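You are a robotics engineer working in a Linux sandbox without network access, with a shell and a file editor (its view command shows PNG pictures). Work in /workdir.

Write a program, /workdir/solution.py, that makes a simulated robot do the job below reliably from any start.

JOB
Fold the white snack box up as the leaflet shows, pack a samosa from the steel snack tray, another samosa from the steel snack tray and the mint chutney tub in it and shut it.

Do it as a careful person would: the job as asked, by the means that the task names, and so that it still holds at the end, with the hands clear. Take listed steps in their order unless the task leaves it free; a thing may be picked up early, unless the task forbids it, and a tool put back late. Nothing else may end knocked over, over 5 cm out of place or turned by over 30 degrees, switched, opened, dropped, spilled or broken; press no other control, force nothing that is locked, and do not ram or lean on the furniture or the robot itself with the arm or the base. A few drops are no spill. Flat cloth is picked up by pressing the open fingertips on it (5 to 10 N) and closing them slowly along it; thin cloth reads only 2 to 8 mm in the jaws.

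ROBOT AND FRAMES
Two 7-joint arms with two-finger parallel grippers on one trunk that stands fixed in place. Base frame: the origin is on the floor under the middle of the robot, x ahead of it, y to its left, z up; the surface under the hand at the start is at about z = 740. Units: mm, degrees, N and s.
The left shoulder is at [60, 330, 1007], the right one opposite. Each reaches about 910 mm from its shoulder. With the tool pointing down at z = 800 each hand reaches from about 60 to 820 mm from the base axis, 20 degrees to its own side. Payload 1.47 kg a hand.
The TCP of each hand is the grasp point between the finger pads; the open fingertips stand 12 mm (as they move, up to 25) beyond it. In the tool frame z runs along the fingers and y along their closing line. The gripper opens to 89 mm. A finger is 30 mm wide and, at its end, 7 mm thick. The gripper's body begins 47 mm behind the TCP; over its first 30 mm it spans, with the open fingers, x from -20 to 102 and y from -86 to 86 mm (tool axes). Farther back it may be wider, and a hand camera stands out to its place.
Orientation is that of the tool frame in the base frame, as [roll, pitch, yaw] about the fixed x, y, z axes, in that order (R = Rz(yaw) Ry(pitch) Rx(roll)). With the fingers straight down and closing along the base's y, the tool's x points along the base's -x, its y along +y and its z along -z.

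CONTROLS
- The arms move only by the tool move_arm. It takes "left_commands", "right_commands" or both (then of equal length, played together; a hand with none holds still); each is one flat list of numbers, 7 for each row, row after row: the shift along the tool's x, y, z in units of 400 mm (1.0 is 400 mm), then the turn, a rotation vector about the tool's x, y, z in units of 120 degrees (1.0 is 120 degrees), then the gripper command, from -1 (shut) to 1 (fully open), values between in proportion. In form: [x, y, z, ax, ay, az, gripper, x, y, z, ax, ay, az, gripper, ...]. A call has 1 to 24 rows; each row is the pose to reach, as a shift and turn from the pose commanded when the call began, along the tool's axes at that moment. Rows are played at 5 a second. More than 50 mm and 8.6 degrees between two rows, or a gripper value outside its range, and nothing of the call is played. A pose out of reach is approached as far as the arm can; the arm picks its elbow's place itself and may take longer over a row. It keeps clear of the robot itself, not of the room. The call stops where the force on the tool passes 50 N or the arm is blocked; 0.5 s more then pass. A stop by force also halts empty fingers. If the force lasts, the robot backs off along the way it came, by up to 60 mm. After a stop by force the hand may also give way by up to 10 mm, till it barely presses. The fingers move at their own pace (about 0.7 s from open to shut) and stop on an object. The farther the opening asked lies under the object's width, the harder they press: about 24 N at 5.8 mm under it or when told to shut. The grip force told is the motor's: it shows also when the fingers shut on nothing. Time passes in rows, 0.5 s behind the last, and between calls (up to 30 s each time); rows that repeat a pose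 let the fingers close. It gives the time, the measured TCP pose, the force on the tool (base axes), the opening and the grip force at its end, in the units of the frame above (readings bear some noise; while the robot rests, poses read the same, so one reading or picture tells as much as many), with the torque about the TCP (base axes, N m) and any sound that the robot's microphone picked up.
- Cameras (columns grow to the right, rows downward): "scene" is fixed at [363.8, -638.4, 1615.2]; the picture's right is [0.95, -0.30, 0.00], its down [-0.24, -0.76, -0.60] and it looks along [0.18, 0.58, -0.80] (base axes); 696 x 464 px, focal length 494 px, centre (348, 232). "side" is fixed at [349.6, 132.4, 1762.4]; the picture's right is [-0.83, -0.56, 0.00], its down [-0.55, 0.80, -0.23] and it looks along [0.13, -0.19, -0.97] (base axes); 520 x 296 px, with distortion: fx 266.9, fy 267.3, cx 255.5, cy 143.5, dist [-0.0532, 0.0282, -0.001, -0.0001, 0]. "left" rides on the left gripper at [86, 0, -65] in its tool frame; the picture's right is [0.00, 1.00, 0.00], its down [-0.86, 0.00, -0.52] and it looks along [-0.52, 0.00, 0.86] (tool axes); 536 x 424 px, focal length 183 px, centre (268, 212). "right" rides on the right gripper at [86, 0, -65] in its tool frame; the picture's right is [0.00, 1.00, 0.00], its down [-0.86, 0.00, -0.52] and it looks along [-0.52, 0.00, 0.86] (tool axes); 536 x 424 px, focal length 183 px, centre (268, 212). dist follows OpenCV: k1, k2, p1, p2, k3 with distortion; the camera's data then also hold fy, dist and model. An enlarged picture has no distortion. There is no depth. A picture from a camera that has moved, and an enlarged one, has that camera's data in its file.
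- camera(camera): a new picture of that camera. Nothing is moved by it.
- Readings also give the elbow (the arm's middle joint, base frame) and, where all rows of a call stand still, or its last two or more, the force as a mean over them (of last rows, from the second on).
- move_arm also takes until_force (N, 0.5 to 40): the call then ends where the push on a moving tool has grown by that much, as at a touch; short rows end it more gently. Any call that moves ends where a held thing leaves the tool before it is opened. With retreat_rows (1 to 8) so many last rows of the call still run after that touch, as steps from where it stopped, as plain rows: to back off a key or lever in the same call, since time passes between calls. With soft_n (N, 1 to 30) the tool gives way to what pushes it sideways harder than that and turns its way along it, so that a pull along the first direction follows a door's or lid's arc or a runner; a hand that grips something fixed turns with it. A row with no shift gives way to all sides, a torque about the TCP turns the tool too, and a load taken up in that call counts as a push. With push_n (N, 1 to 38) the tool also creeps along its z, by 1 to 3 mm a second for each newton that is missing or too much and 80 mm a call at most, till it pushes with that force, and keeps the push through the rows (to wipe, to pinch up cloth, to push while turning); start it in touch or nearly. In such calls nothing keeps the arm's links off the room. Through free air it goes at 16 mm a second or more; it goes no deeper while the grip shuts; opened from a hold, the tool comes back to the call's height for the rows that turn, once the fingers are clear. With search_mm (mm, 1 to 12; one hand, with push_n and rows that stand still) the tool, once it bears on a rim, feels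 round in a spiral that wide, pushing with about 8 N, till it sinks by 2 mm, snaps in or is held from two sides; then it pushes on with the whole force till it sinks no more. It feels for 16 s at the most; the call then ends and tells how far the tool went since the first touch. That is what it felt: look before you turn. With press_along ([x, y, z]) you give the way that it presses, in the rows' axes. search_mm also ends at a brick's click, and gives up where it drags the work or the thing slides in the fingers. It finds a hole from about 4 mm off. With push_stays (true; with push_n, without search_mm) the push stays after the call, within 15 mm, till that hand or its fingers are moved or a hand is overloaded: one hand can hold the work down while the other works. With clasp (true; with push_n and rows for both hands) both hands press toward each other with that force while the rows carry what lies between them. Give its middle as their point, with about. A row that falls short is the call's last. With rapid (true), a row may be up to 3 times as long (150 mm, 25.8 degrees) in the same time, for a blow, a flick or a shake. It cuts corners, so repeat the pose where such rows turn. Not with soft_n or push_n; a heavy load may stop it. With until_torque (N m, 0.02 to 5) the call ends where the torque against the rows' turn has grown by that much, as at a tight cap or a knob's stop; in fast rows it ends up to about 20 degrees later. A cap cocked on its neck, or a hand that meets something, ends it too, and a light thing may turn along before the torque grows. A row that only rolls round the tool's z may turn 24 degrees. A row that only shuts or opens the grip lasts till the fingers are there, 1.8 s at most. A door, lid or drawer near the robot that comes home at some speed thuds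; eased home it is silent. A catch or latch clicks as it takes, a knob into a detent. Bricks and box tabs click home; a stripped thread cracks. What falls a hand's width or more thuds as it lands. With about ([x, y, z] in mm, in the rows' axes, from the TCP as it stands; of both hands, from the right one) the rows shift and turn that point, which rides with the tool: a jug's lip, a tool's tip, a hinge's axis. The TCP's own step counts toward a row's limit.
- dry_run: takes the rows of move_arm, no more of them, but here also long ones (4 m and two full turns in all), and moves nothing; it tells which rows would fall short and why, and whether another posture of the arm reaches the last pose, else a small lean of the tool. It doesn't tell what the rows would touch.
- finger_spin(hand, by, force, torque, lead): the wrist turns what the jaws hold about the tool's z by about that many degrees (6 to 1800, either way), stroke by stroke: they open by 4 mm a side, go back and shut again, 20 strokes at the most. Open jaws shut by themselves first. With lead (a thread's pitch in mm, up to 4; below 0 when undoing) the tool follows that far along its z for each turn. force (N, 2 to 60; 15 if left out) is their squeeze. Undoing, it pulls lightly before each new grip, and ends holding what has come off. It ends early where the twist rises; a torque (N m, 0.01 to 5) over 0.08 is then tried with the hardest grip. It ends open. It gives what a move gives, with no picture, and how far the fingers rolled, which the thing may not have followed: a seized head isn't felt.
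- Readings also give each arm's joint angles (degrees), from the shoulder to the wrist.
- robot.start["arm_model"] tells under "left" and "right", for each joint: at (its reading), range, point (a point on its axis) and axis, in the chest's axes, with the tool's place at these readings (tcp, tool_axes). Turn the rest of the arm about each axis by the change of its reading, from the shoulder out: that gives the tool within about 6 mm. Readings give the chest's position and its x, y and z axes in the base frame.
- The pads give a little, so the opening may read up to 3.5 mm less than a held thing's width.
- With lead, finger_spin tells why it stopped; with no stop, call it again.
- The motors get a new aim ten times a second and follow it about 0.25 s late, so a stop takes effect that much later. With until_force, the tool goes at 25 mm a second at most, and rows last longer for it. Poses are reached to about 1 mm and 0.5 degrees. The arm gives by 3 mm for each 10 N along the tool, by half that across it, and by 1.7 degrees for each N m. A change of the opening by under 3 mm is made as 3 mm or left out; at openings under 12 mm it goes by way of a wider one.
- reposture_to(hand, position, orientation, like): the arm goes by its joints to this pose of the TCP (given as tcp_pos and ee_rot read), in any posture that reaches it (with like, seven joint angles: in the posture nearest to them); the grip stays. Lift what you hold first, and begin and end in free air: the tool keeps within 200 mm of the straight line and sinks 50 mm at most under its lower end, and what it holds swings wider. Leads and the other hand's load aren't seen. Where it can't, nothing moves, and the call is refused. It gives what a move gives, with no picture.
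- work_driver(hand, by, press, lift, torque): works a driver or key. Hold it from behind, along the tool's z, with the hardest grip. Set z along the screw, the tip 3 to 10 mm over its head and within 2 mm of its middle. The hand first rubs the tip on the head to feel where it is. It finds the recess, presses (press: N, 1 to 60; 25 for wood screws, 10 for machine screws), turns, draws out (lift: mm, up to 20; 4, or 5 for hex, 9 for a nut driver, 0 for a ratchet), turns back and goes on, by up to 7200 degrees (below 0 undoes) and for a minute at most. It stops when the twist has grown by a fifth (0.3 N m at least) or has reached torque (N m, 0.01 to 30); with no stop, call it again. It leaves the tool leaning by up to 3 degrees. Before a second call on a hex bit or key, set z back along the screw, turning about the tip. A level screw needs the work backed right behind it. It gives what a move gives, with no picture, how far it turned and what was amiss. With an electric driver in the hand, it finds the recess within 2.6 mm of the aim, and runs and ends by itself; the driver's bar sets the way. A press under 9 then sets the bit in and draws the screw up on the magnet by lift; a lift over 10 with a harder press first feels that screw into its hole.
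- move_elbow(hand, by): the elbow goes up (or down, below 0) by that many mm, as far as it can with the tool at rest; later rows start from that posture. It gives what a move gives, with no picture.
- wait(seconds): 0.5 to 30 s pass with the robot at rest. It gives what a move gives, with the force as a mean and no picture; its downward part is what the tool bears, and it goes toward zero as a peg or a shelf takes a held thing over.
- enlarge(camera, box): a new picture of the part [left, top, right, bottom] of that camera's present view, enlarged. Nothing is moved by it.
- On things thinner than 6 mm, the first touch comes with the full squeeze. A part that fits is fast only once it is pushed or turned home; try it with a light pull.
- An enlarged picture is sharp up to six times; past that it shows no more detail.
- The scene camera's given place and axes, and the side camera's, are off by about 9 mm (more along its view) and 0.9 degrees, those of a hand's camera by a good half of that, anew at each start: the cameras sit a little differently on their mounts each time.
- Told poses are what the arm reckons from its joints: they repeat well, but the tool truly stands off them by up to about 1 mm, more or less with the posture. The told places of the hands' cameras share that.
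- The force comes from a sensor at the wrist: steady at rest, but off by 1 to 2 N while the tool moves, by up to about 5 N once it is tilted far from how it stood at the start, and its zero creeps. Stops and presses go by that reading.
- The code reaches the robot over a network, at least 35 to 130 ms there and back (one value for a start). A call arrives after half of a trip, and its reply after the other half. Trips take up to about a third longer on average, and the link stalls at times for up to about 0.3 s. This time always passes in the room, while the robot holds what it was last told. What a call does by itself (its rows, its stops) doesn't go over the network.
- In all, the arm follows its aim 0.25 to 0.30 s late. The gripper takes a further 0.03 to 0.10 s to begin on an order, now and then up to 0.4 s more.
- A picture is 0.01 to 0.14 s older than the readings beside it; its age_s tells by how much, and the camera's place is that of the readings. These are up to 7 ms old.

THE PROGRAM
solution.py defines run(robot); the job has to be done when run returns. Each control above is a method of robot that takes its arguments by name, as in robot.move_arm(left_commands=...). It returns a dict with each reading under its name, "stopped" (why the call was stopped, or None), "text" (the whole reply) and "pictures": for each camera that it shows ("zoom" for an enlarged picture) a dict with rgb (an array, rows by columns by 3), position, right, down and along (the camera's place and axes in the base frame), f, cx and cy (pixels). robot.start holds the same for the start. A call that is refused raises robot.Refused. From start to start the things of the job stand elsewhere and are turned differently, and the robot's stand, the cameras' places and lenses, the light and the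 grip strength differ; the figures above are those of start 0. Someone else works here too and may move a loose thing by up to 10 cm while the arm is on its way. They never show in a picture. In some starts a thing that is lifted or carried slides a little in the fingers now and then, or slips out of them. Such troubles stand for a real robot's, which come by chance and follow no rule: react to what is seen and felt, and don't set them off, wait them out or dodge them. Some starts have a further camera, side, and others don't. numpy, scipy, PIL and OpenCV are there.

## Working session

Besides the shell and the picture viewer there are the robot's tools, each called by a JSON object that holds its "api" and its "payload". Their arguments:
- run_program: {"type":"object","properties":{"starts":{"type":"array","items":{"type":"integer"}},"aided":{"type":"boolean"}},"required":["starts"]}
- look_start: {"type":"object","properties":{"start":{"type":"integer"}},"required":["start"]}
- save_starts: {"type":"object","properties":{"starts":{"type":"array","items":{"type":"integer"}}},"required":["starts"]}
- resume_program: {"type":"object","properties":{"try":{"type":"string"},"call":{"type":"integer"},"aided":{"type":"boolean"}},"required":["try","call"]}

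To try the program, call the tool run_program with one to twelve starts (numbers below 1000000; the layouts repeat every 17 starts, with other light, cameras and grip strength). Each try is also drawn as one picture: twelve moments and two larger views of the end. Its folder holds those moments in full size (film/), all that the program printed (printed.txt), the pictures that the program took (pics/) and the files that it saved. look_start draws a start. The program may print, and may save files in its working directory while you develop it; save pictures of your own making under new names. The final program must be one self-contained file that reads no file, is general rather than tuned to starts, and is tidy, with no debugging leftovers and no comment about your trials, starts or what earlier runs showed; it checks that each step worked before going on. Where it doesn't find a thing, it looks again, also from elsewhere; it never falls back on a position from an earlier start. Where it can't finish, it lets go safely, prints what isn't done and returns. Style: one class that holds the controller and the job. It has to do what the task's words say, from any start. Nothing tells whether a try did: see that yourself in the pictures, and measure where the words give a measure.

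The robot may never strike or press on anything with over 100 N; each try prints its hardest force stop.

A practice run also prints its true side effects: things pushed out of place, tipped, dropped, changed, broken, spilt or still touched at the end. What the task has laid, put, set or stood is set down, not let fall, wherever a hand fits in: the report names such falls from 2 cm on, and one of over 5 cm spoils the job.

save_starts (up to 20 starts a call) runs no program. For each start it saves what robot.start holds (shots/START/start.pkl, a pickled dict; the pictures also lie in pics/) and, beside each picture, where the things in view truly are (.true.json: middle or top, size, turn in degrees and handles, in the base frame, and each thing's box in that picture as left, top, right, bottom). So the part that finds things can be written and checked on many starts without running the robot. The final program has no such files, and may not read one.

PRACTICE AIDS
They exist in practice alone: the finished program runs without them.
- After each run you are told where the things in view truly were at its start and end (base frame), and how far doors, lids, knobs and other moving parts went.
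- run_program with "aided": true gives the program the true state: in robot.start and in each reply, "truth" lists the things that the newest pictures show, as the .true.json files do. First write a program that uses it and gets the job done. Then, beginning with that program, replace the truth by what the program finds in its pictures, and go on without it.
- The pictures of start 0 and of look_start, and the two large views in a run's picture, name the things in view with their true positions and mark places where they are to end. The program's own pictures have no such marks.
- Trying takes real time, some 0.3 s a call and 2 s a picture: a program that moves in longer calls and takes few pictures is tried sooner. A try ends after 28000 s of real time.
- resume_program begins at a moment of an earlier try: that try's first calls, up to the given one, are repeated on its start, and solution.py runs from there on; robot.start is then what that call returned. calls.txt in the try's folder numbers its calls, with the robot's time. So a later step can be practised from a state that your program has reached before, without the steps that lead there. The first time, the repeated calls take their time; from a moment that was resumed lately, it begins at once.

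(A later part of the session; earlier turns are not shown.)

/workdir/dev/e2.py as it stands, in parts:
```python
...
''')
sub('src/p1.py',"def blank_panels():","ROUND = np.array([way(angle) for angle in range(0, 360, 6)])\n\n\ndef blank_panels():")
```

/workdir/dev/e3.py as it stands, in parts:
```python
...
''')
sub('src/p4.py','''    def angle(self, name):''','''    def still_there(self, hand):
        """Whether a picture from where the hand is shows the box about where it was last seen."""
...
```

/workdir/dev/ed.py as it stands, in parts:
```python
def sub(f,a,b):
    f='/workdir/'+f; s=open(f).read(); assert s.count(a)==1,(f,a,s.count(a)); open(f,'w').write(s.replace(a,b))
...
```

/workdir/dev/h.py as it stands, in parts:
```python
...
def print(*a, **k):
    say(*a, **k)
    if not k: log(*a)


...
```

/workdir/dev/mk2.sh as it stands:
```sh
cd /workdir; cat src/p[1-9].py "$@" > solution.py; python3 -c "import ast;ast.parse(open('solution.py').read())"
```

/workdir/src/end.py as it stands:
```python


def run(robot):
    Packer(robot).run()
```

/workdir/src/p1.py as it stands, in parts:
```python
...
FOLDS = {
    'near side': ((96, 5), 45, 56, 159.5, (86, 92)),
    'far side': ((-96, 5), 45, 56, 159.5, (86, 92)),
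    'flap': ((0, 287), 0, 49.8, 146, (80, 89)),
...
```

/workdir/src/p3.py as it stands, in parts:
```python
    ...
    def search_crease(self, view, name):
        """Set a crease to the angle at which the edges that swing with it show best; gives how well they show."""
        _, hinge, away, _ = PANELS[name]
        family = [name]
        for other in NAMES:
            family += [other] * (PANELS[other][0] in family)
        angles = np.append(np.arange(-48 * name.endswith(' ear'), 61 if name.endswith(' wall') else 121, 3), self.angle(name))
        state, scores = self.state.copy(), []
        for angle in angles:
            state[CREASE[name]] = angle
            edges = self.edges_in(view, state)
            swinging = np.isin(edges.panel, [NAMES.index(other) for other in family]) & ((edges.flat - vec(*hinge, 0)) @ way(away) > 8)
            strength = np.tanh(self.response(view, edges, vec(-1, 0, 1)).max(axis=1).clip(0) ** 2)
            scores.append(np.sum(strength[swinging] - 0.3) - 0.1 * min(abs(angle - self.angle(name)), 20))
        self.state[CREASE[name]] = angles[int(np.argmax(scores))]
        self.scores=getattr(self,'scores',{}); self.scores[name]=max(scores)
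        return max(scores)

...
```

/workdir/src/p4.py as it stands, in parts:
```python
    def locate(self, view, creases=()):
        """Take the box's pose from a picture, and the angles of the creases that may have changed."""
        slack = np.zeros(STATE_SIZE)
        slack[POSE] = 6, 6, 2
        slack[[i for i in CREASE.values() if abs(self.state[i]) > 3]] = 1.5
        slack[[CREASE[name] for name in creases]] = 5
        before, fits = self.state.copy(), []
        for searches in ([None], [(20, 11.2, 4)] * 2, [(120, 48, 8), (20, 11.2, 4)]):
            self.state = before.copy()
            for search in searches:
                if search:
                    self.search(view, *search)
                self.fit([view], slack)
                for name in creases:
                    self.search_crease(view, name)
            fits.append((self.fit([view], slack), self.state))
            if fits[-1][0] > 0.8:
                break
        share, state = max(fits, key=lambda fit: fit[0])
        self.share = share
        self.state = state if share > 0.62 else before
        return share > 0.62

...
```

```bash
cd /workdir; cat src/p7.py; cat dev/mk3.py; cat dev/summ.py; ls dev
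```

```text
    # ------------------------------------------------------------------ packing

    def look_down(self, hand, spot):
        """A picture from over this spot of the counter."""
        out = unit((spot - self.shoulder[hand]) * (1, 1, 0))
        self.hover(hand, vec(*(spot - 50 * out)[:2], COUNTER + 190), height=190)
        return self.photograph(hand)

    def in_slot(self, snack, kind, slot):
        """Whether a snack lies in this place in the box, out of the way of the lid's wings and flap."""
        points = self.in_box(snack.points)
        return (snack.kind == kind and np.linalg.norm(self.in_box(snack.middle)[:2] - slot) < 22
                and abs(points[:, 0]).max() < 86 and points[:, 1].min() > -58 and points[:, 1].max() < 70)

    def grasp(self, hand, snack, others):
        """The best pose for the open hand round a snack, with its width between the pads and the hand's nod."""
        choices = []
        for closing in snack.closings:
            across, camera = way(closing), closing - 90 * self.handedness
            extent = (snack.points - snack.middle) @ across
            width, middle = np.ptp(extent), snack.middle + across * (extent.max() + extent.min()) / 2
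            opening = min(width + 15, 89)
            fingers = np.array([middle + across * side * (opening / 2 + back) + way(camera) * along
                                for side in (-1, 1) for back in (0, 8) for along in (-15, 0, 15)])
            to_walls = abs(np.max(abs(self.in_box(fingers)[:, :2]) - (96, 78), axis=1)) - 3
            to_others = [np.linalg.norm(other.points[::5, None] - fingers, axis=2).min() for other in others]
            room = min(snack.to_rim(fingers).min() + 3, to_walls.min(), *to_others, 6)
            for nod in range(0, -36, -7):
                axes = self.tool_axes(camera, nod)
                position = middle + UP * (9 - 15 * sin(nod)) - axes[:, 2] * tip_length(width)
                twist = abs(self.twist(hand, position, axes)[0])
                if 205 < np.hypot(*(position - 247 * axes[:, 2] - self.shoulder[hand])[:2]) < 698 and twist < 155:
                    turning = Rotation.from_matrix(self.aim[hand][1].T @ axes).magnitude()
                    choices.append((room + nod / 7 - twist / 90 - turning, (position, axes, opening), width, nod))
                    break
        if not choices:
            raise Trouble(f'the {snack.kind} is out of reach')
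        return max(choices, key=lambda choice: choice[0])[1:]

    def reach_for(self, hand, kind, filled):
        """Find a loose snack of this kind and bring the open hand over it, looking again till it stays put."""
        def loose(view, near):
            snacks = self.snacks_in(view)
            fitting = [s for s in snacks if s.kind == kind and not any(self.in_slot(s, *slot) for slot in filled)]
            snack = min(fitting, key=lambda s: np.linalg.norm(s.middle - near), default=None)
            return snack, [other for other in snacks if other is not snack]

        box = self.place(0, 0, 0)
        for spot in [self.supply, (self.supply + box) / 2, box] + [self.supply + 150 * way(angle) for angle in (0, 180, 90, -90)]:
            snack, others = loose(self.look_down(hand, spot), self.shoulder[hand])
            for lift in (75, 75, 140, 75, 140) if snack else ():
                (position, axes, opening), _, _ = self.grasp(hand, snack, others)
                self.move(hand, self.route(hand, (position + lift * UP, axes, opening), 125) + [(None, None, None)])
                seen = loose(self.photograph(hand), snack.middle)
                if seen[0]:
                    snack, others = seen
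                    choice = self.grasp(hand, snack, others)
                    if np.linalg.norm(choice[0][0] - position) < 6 and np.trace(axes.T @ choice[0][1]) > 2.97:
                        return choice
        raise Trouble(f'no {kind} was found')

    def gripping(self, hand):
        return self.reading[f'{hand}_grip_force'] > 1

    def pick(self, hand, pose, width):
        """Go down round a snack and close in small steps, so that it is held without being dented."""
        self.move(hand, [(pose[0] + 35 * UP, *pose[1:])], 15)
        self.move(hand, [pose], 5, until_force=4)
        if self.aim[hand][0][2] - pose[0][2] < 5:
            for opening in np.arange(width + 2, width - 10, -0.7):
                self.move(hand, [(None, None, opening + 4)] * 2)
                self.move(hand, [(None, None, opening)] * 3)
                if self.reading[f'{hand}_grip_force'] > 3:
                    self.carrying = hand
                    return True
        self.move(hand, [(None, None, pose[2])] * 2)
        return False

    def set_down(self, hand, lowest):
        """Lower what the hand holds till it touches, at most to this height of the TCP, and let go."""
        for _ in range(3):
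            self.move(hand, [(vec(*self.aim[hand][0][:2], lowest), None, None)], 4, until_force=2)
            if self.aim[hand][0][2] < lowest + 16:
                break
        self.move(hand, [(None, None, self.aim[hand][2] + 12)] * 2)
        self.carrying = None

    def carry(self, hand, slot, width, nod):
        """Take the snack in the hand to its slot, round the open lid if that is in between."""
        def over(x, y, z):
            return *self.between((x, y, z), 180, width, max(nod, -21))[:2], self.aim[hand][2]

        x, y, _ = self.in_box(self.aim[hand][0])
        detour = [(215, max(y, 360))] * bool(y > 80 and x < 150) + [(215, 14)] * bool(y > 80)
        self.move(hand, [(self.aim[hand][0] + 30 * UP, None, None)], 8)
        for spot in detour + [slot]:
            if not self.gripping(hand) or self.move(hand, self.route(hand, over(*spot, 82), 100), 25):
                return
        if not self.still_there(hand):
            self.move(hand, [over(0, 0, 180)], 25)
            if not self.locate(self.photograph(hand)):
                raise Trouble('the box was lost from sight')
            self.move(hand, self.route(hand, over(*slot, 82), 100), 25)
        if self.gripping(hand):
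            self.set_down(hand, over(*slot, 3 - 15 * sin(max(nod, -21)))[0][2])

    def pack(self):
        """Put the snacks in their slots one by one; what has slipped or lies askew is found and taken again."""
        hand = self.hands['front']
        self.park(other_hand(hand))
        for _ in range(12):
            view = self.look_down(hand, self.place(0, 0, 0))
            if not self.locate(view):
                raise Trouble('the box was lost from sight')
            snacks = self.snacks_in(view)
            filled = [slot for slot in SLOTS if any(self.in_slot(snack, *slot) for snack in snacks)]
            if len(filled) == len(SLOTS):
                return
            kind, slot = next(slot for slot in SLOTS if slot not in filled)
            pose, width, nod = self.reach_for(hand, kind, filled)
            if self.pick(hand, pose, width):
                self.carry(hand, slot, width, nod)
                self.carrying = None
        raise Trouble('the snacks would not stay in their places')

    # ------------------------------------------------------------------ the job

    def withdraw(self):
        """Set down what is carried, and take both hands up and off the box."""
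        if self.carrying:
            self.sync(self.carrying)
            self.set_down(self.carrying, COUNTER + 24)
        for hand in sorted(HANDS, key=lambda hand: bool(self.holding) and hand == self.holding.hand):
            self.sync(hand)
            self.move(hand, [(self.aim[hand][0] + 3 * UP, None, max(self.aim[hand][2], 30))] * 2)
            self.rise(hand, 190)
            if self.holding and hand != self.holding.hand:
                self.park(hand)
        self.holding = None

    def do(self, stage):
        """Do a stage; after a mishap, look afresh and go on from what is seen."""
        work = {
            'sides': lambda: [self.fold(f'{side} side') for side in ('near', 'far')],
            'back ears': lambda: [self.turn_ear(side, 'back') for side in ('far', 'near')],
            'front ears': lambda: [self.turn_ear(side, 'front') for side in ('far', 'near')],
            'front wall': self.fold_front, 'back wall': self.raise_back, 'packing': self.pack, 'lid': self.shut,
        }.get(stage, lambda: self.fold(stage))
        for tries_left in (2, 1, 0):
            try:
                self.get_ready(stage)
                work()
                return
            except Trouble as trouble:
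                if not tries_left:
                    raise
                print(f'{stage}: {trouble}; trying again')
                self.withdraw()

    def run(self):
        left = list(NEEDS)
        try:
            self.survey()
            while left:
                self.do(left[0])
                left.pop(0)
            print('The box is folded, packed and shut.')
        except (Trouble, self.robot.Refused) as trouble:
            print(f'Stopped: {trouble}. Not done: {", ".join(left)}.')
        try:
            self.withdraw()
        except (Trouble, self.robot.Refused) as trouble:
            print(f'The hands could not be taken clear: {trouble}.')
"""python3 dev/mk3.py [cheat] [stop=STAGE] [from=TRY:STAGE] [extra=file]"""
import sys,glob,pickle,zlib,base64,re,ast,numpy as np
src=''.join(open(f).read() for f in sorted(glob.glob('/workdir/src/p[1-9].py')))+open('/workdir/dev/h.py').read()
for a in sys.argv[1:]:
    k,_,v=a.partition('=')
    if k=='cheat': src+='\nCHEAT=True\n'
    if k=='stop': src+=f'\nSTOP={v.replace("_"," ")!r}\n'
    if k=='extra': src+='\n'+open('/workdir/dev/'+v).read()
    if k=='from':
        t,st=v.split(':'); d=f'/workdir/runs/{t}'
        ck=pickle.load(open(f'{d}/ck_{st}.pkl','rb'))
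        for key in list(ck):
            if key in('do','survey'): del ck[key]
        ck['reading']={k:v for k,v in ck['reading'].items() if k not in('pictures','truth')}
        for key in('to_edge','to_things','to_tray'): ck[key]=ck[key].round(1).astype(np.float32)
        st=st.replace('_',' '); n=int(re.search(f'== {st} call (\\d+)',open(d+'/log.txt').read()).group(1))
        src+=f'\nCHECKPOINT=({st!r},{n},{base64.b64encode(zlib.compress(pickle.dumps(ck))).decode()!r})\n'
        print('resume',t,'call',n)
ast.parse(src); open('/workdir/solution.py','w').write(src)
import sys,glob,re,os,numpy as np
for run in sorted(sum((glob.glob('/workdir/runs/'+p) for p in sys.argv[1:]),[])):
    T=open(run+'/trace.txt').read().splitlines(); L=open(run+'/log.txt').read()
    def n(p): return sum(bool(re.search(p,l)) for l in T)
    F=[(max([np.linalg.norm([float(x) for x in f.split()]) for f in re.findall(r'F\[([^\]]*)\]',l)] or [0]),l.split()[2]) for l in T]
    def mf(p): return max([max([np.linalg.norm([float(x) for x in f.split()]) for f in re.findall(r'F\[([^\]]*)\]',l)] or [0]) for l in T if re.search(p,l)] or [0])
    err=np.array([[float(x) for x in m.split()] for m in re.findall(r'^  #\d+ \d+s +\[([^\]]*)\]',L,re.M)] or [[0,0,0]])
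    ang=[f'{a}:{b}({c})' for a,b,c in re.findall(r' (NS|FS|NW|FW|flap):(\d+)\(([-+]\d+)\)',L) if int(b)>5]
    print(os.path.basename(run)[4:],'drags',n(r'drag>travel'),'pull',n('pull>travel'),'pry',n(r'pry>press'),'bends',n(r' fold>travel'),'ears',n('turn_ear>travel'),'lock',n('lock_front>press'),'picks',n(r'pick>') or n(r'set_down')//2,'looks',n('reach_for>photograph'),
      'Fswing %.0f'%mf(r'swing_lid '),'FAILED',L.count('FAILED'),'maxerr',abs(err).max(axis=0),'heard',sorted(set(re.findall(r'heard: ?([a-z, ]*)',' '.join(T)))),' '.join(ang))
arm.json
e1.py
e10.py
e11.py
e12.py
e13.py
e14.py
e15.py
e16.py
e17.py
e18.py
e19.py
e2.py
e20.py
e21.py
e22.py
e23.py
e24.py
e25.py
e3.py
e4.py
e5.py
e6.py
e7.py
e8.py
e9.py
ed.py
ev.py
g1.py
g2.py
h.py
lib0.py
lib1.py
mk.sh
mk2.sh
mk3.py
off.py
ortho.py
outl.py
rep.py
s1.py
s2.py
s3.py
s4.py
summ.py
t1.py
t2.py
t3.py
t4.py
t5.py
t6.py
t7.py
t8.py
topv.py
x1.py
x2.py
```

```bash
cd /workdir; ls v | head -80; cat dev/h.py; cat dev/ed.py
```

```text
a.png
b.png
scenes0.png
scenes1.png
scenes2.png
top0.png
top1.png


# ---------------------------------------------------------------- development harness
import pickle, sys, base64, zlib, traceback
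np.set_printoptions(precision=1, suppress=True, linewidth=200)
CHEAT = False
STOP = None
CHECKPOINT = None
VERBOSE = ()
SHORT = {n: {'lid': 'lid', 'flap': 'flap', 'wall top': 'top', 'inner wall': 'inn', 'front wall': 'front', 'back wall': 'back'}.get(n) or ''.join(w[0] for w in n.split()).upper() for n in NAMES}

LOG = open('log.txt', 'w')
say = print
def log(*a): say(*a, file=LOG, flush=True)
def print(*a, **k):
    say(*a, **k)
    if not k: log(*a)


class Spy:
    def __init__(s, robot):
        s.r, s.start, s.Refused, s.n, s.truth, s.things, s.pics = robot, robot.start, robot.Refused, 0, {}, [], 0
        s.take(robot.start); s.log = open('trace.txt', 'w'); s.owner = None

    def take(s, r):
        if r.get('truth'):
            s.things = r['truth']
        for t in r.get('truth') or []:
            s.truth[t['name'].replace('white snack box ', '')] = t

    def __getattr__(s, name):
        def call(**k):
            s.n += 1
            r = getattr(s.r, name)(**k); s.take(r)
            chain = '>'.join(f.name for f in traceback.extract_stack()[:-1] if f.name in dir(Packer) and f.name not in ('run', 'do', 'play', 'move'))
            b = s.owner
            line = f'{s.n} {r.get("time", 0):.0f}s {chain} {name}'
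            if 'left_tcp_pos' in r and name != 'camera' and b is not None:
                for h in HANDS:
                    if h + '_commands' in k or k.get('hand') == h or name == 'wait' or np.linalg.norm(r[h + '_force']) > 6:
                        R = Rotation.from_euler('xyz', r[h + '_ee_rot'], degrees=True).as_matrix()
                        line += f' | {h[0]} {b.in_box(np.array(r[h + "_tcp_pos"]) + R[:, 2] * tip_length(r[h + "_grip_width"]))} F{np.array(r[h + "_force"]) @ b.frame()[1]} w{r[h + "_grip_width"]:.1f}/{r[h + "_grip_force"]:.0f} j{np.array(r[h + "_joint angles"])[[2, 6]].round()}'
                line += ' ' + b.told()
            line += ''.join(' !! ' + l for l in r['text'].splitlines() if l.startswith('heard') or 'short' in l) + (' STOP ' + r['stopped'] if r.get('stopped') else '')
            print(line, file=s.log, flush=True)
            return r
        return call


class Dev(Packer):
    def true_state(s):
        T = s.robot.truth
        if 'white snack box' not in T: return None
        st = s.state.copy(); b = T['white snack box']
        st[POSE] = *b['centre'][:2], st[2] + wrap(b['yaw'] - st[2])
        for n in NAMES[1:]:
            a, c = ('right', 'left') if s.handedness > 0 else ('left', 'right')
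            k = n.replace('near', a).replace('far', c).replace('flap', 'lid flap').replace('wing', 'lid wing')
            if k in T: st[CREASE[n]] = T[k]['now']
        return st

    def told(s):
        t = s.true_state()
        return '' if t is None else '|| ' + ' '.join(f'{SHORT[n]}:{t[CREASE[n]]:.0f}' for n in NAMES[1:] if abs(t[CREASE[n]]) > .9) + ' @%.0f,%.0f,%.0f' % tuple(t[POSE])

    def photograph(s, hand):
        reply = s.note(s.robot.camera(camera=hand))
        v = s.prepare(hand, reply['pictures'][hand])
        s.robot.pics += 1; v.number = s.robot.n
        pickle.dump(dict(hand=hand, picture=reply['pictures'][hand], tcp=s.measured(hand), tcps={h: s.measured(h) for h in HANDS}, state=s.state.copy(), truth=s.true_state(), things=s.robot.things,
                         handedness=s.handedness, carrying=s.carrying, tint=s.tint), open(f'v{s.robot.n:04d}.pkl', 'wb'))
        return v

    def locate(s, view, creases=()):
        ok = super().locate(view, creases); t = s.true_state()
        d = pickle.load(open(f'v{view.number:04d}.pkl', 'rb')); d['creases'] = creases; d['result'] = s.state.copy(); pickle.dump(d, open(f'v{view.number:04d}.pkl', 'wb'))
        if t is None:
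            log(f'  #{view.number} {s.reading["time"]:.0f}s', ok, s.state[POSE], *[f'{SHORT[n]}:{s.angle(n):.0f}' for n in creases]); return ok
        e = s.state - t
        log(f'  #{view.number} {s.reading["time"]:.0f}s', '' if ok else 'FAILED', e[POSE], *[f'{SHORT[n]}:{t[CREASE[n]]:.0f}({e[CREASE[n]]:+.0f})' for n in NAMES[1:] if n in creases or abs(e[CREASE[n]]) > 4])
        if CHEAT:
            if not ok or abs(e[POSE]).max() > 2.5: s.state[POSE] = t[POSE]
            s.state[3:] = t[3:]
            return True
        return ok

    def better_pose(s, stage):
        g = super().better_pose(stage)
        if g is not None: log('  move by', g - s.state[POSE], np.array([s.margin(g[None], n)[0] for n in NEEDS]).round())
        return g

    def do(s, stage):
        keep = {k: v for k, v in vars(s).items() if k not in ('robot',)}
        pickle.dump(keep, open(f'ck_{stage.replace(" ", "_")}.pkl', 'wb'))
        log(f'== {stage} call {s.robot.n} t {s.reading["time"]:.0f}', s.told())
        if stage == STOP: raise SystemExit
        super().do(stage)

    def run(s):
        super().run()
        print('END', s.reading['time'], s.told())


def run(robot):
    spy = Spy(robot)
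    if CHECKPOINT:
        stage, n, blob = CHECKPOINT
        b = Dev.__new__(Dev); vars(b).update(pickle.loads(zlib.decompress(base64.b64decode(blob)))); b.robot = spy; spy.n = n
        b.survey = lambda: None
        do = b.do; order = list(NEEDS)
        b.do = lambda st: do(st) if order.index(st) >= order.index(stage) else None
    else:
        b = Dev(spy)
    spy.owner = b
    try:
        b.run()
    except SystemExit:
        pass
def sub(f,a,b):
    f='/workdir/'+f; s=open(f).read(); assert s.count(a)==1,(f,a,s.count(a)); open(f,'w').write(s.replace(a,b))
def between(f,a,z,b):
    f='/workdir/'+f; s=open(f).read(); assert s.count(a)==1,(f,a,s.count(a)); i=s.index(a); j=s.index(z,i+len(a)) if z else len(s); open(f,'w').write(s[:i]+b+s[j:])
```

```bash
cd /workdir; ls runs | head -30; ls runs/002*/pics | head -20; ls pics | head
```

```text
002_start2
003_start16
004_start16
005_start16
006_start16
007_start2
008_start6
009_start6
010_start6
011_start6
012_start16
013_start16
014_start6
015_start16
015_start8
016_start16
017_start16
018_start16
019_start8
020_start8
021_start8
022_start8
023_start8
024_start8
025_start8
026_start8
027_start8
028_start8
029_start8
030_start8
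000_left.json
000_left.png
000_right.json
000_right.png
000_scene.json
000_scene.png
000_side.json
000_side.png
001_zoom.json
001_zoom.png
002_zoom.json
002_zoom.png
003_zoom.json
003_zoom.png
004_zoom.json
004_zoom.png
005_zoom.json
005_zoom.png
006_zoom.json
006_zoom.png
```

View /workdir/start0/pics/000_scene.png

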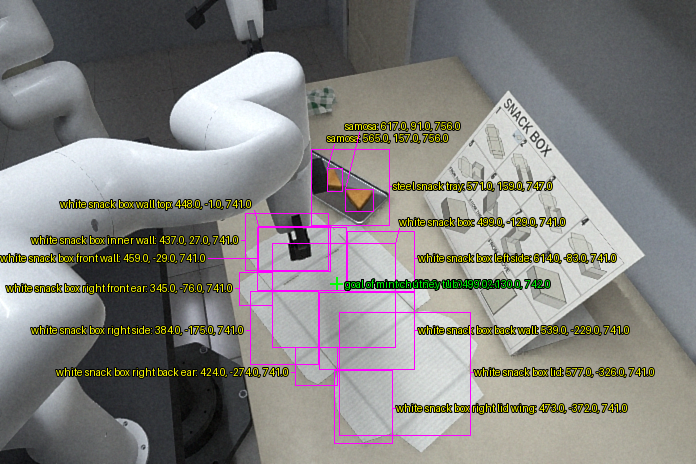

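```bash
cd /workdir; ls runs/002*/pics; python3 - <<'E'
from PIL import Image
import glob
fs=sorted(glob.glob('runs/002*/pics/*zoom.png'))
for f in fs: print(f, Image.open(f).size)
ims=[Image.open(f).convert('RGB') for f in fs[:6]]
W=3;w=420;h=330
o=Image.new('RGB',(W*w,2*h))
for i,m in enumerate(ims):
    m.thumbnail((w,h)); o.paste(m,((i%W)*w,(i//W)*h))
o.save('v/a.png')
E
```

```text
000_left.json
000_left.png
000_right.json
000_right.png
000_scene.json
000_scene.png
000_side.json
000_side.png
001_zoom.json
001_zoom.png
002_zoom.json
002_zoom.png
003_zoom.json
003_zoom.png
004_zoom.json
004_zoom.png
005_zoom.json
005_zoom.png
006_zoom.json
006_zoom.png
007_zoom.json
007_zoom.png
008_zoom.json
008_zoom.png
runs/002_start2/pics/001_zoom.png (696, 464)
runs/002_start2/pics/002_zoom.png (696, 464)
runs/002_start2/pics/003_zoom.png (696, 464)
runs/002_start2/pics/004_zoom.png (696, 464)
runs/002_start2/pics/005_zoom.png (696, 464)
runs/002_start2/pics/006_zoom.png (696, 464)
runs/002_start2/pics/007_zoom.png (696, 464)
runs/002_start2/pics/008_zoom.png (696, 464)
```

View /workdir/v/a.png

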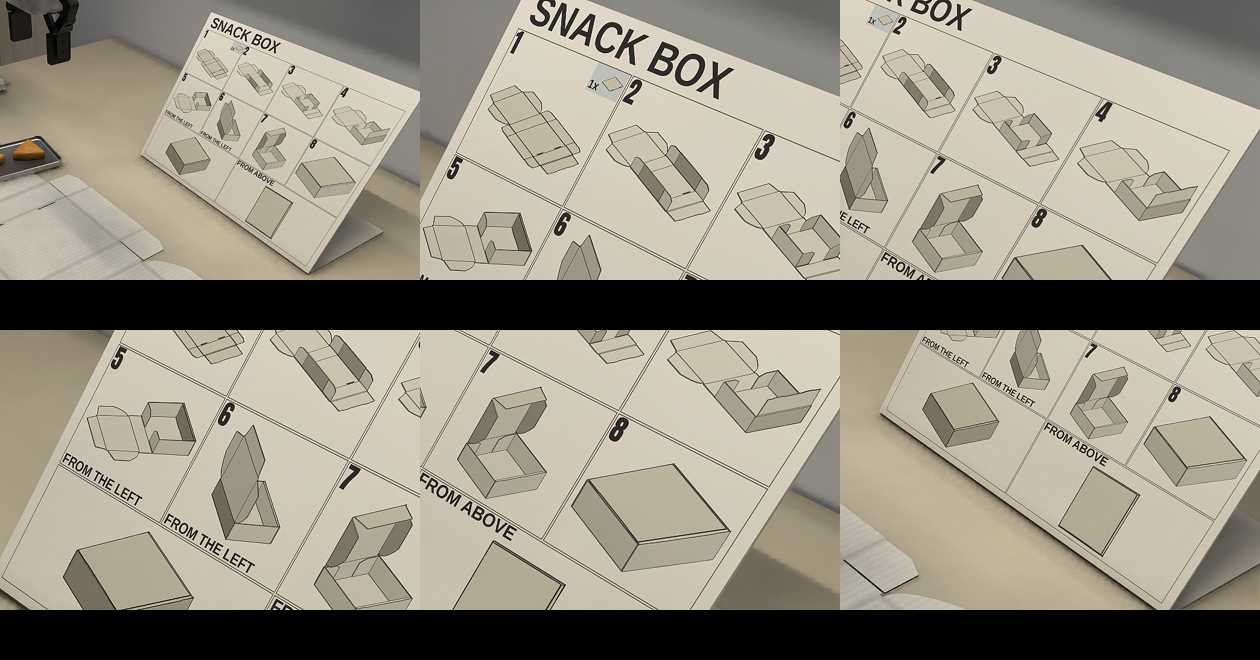

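```bash
cd /workdir; cp -r src src_v1; python3 - <<'E'
import sys; sys.path.insert(0,'dev')
from ed import *
sub('src/p1.py',"'near side': ((96, 5), 45, 56, 159.5,","'near side': ((96, 5), 45, 56, 159,")
sub('src/p1.py',"'far side': ((-96, 5), 45, 56, 159.5,","'far side': ((-96, 5), 45, 56, 157.5,")
sub('src/p3.py',"        self.scores=getattr(self,'scores',{}); self.scores[name]=max(scores)\n","")
sub('src/p3.py',"        self.share = share\n","") if 'self.share = share' in open('src/p3.py').read() else sub('src/p4.py',"        self.share = share\n","")
E
sh dev/mk2.sh src/end.py; wc solution.py; awk 'length>135' solution.py | wc -l; python3 -m pyflakes solution.py 2>&1 | head
```

```text
 1435  9192 76847 solution.py
11
python3.13: No module named pyflakes
```

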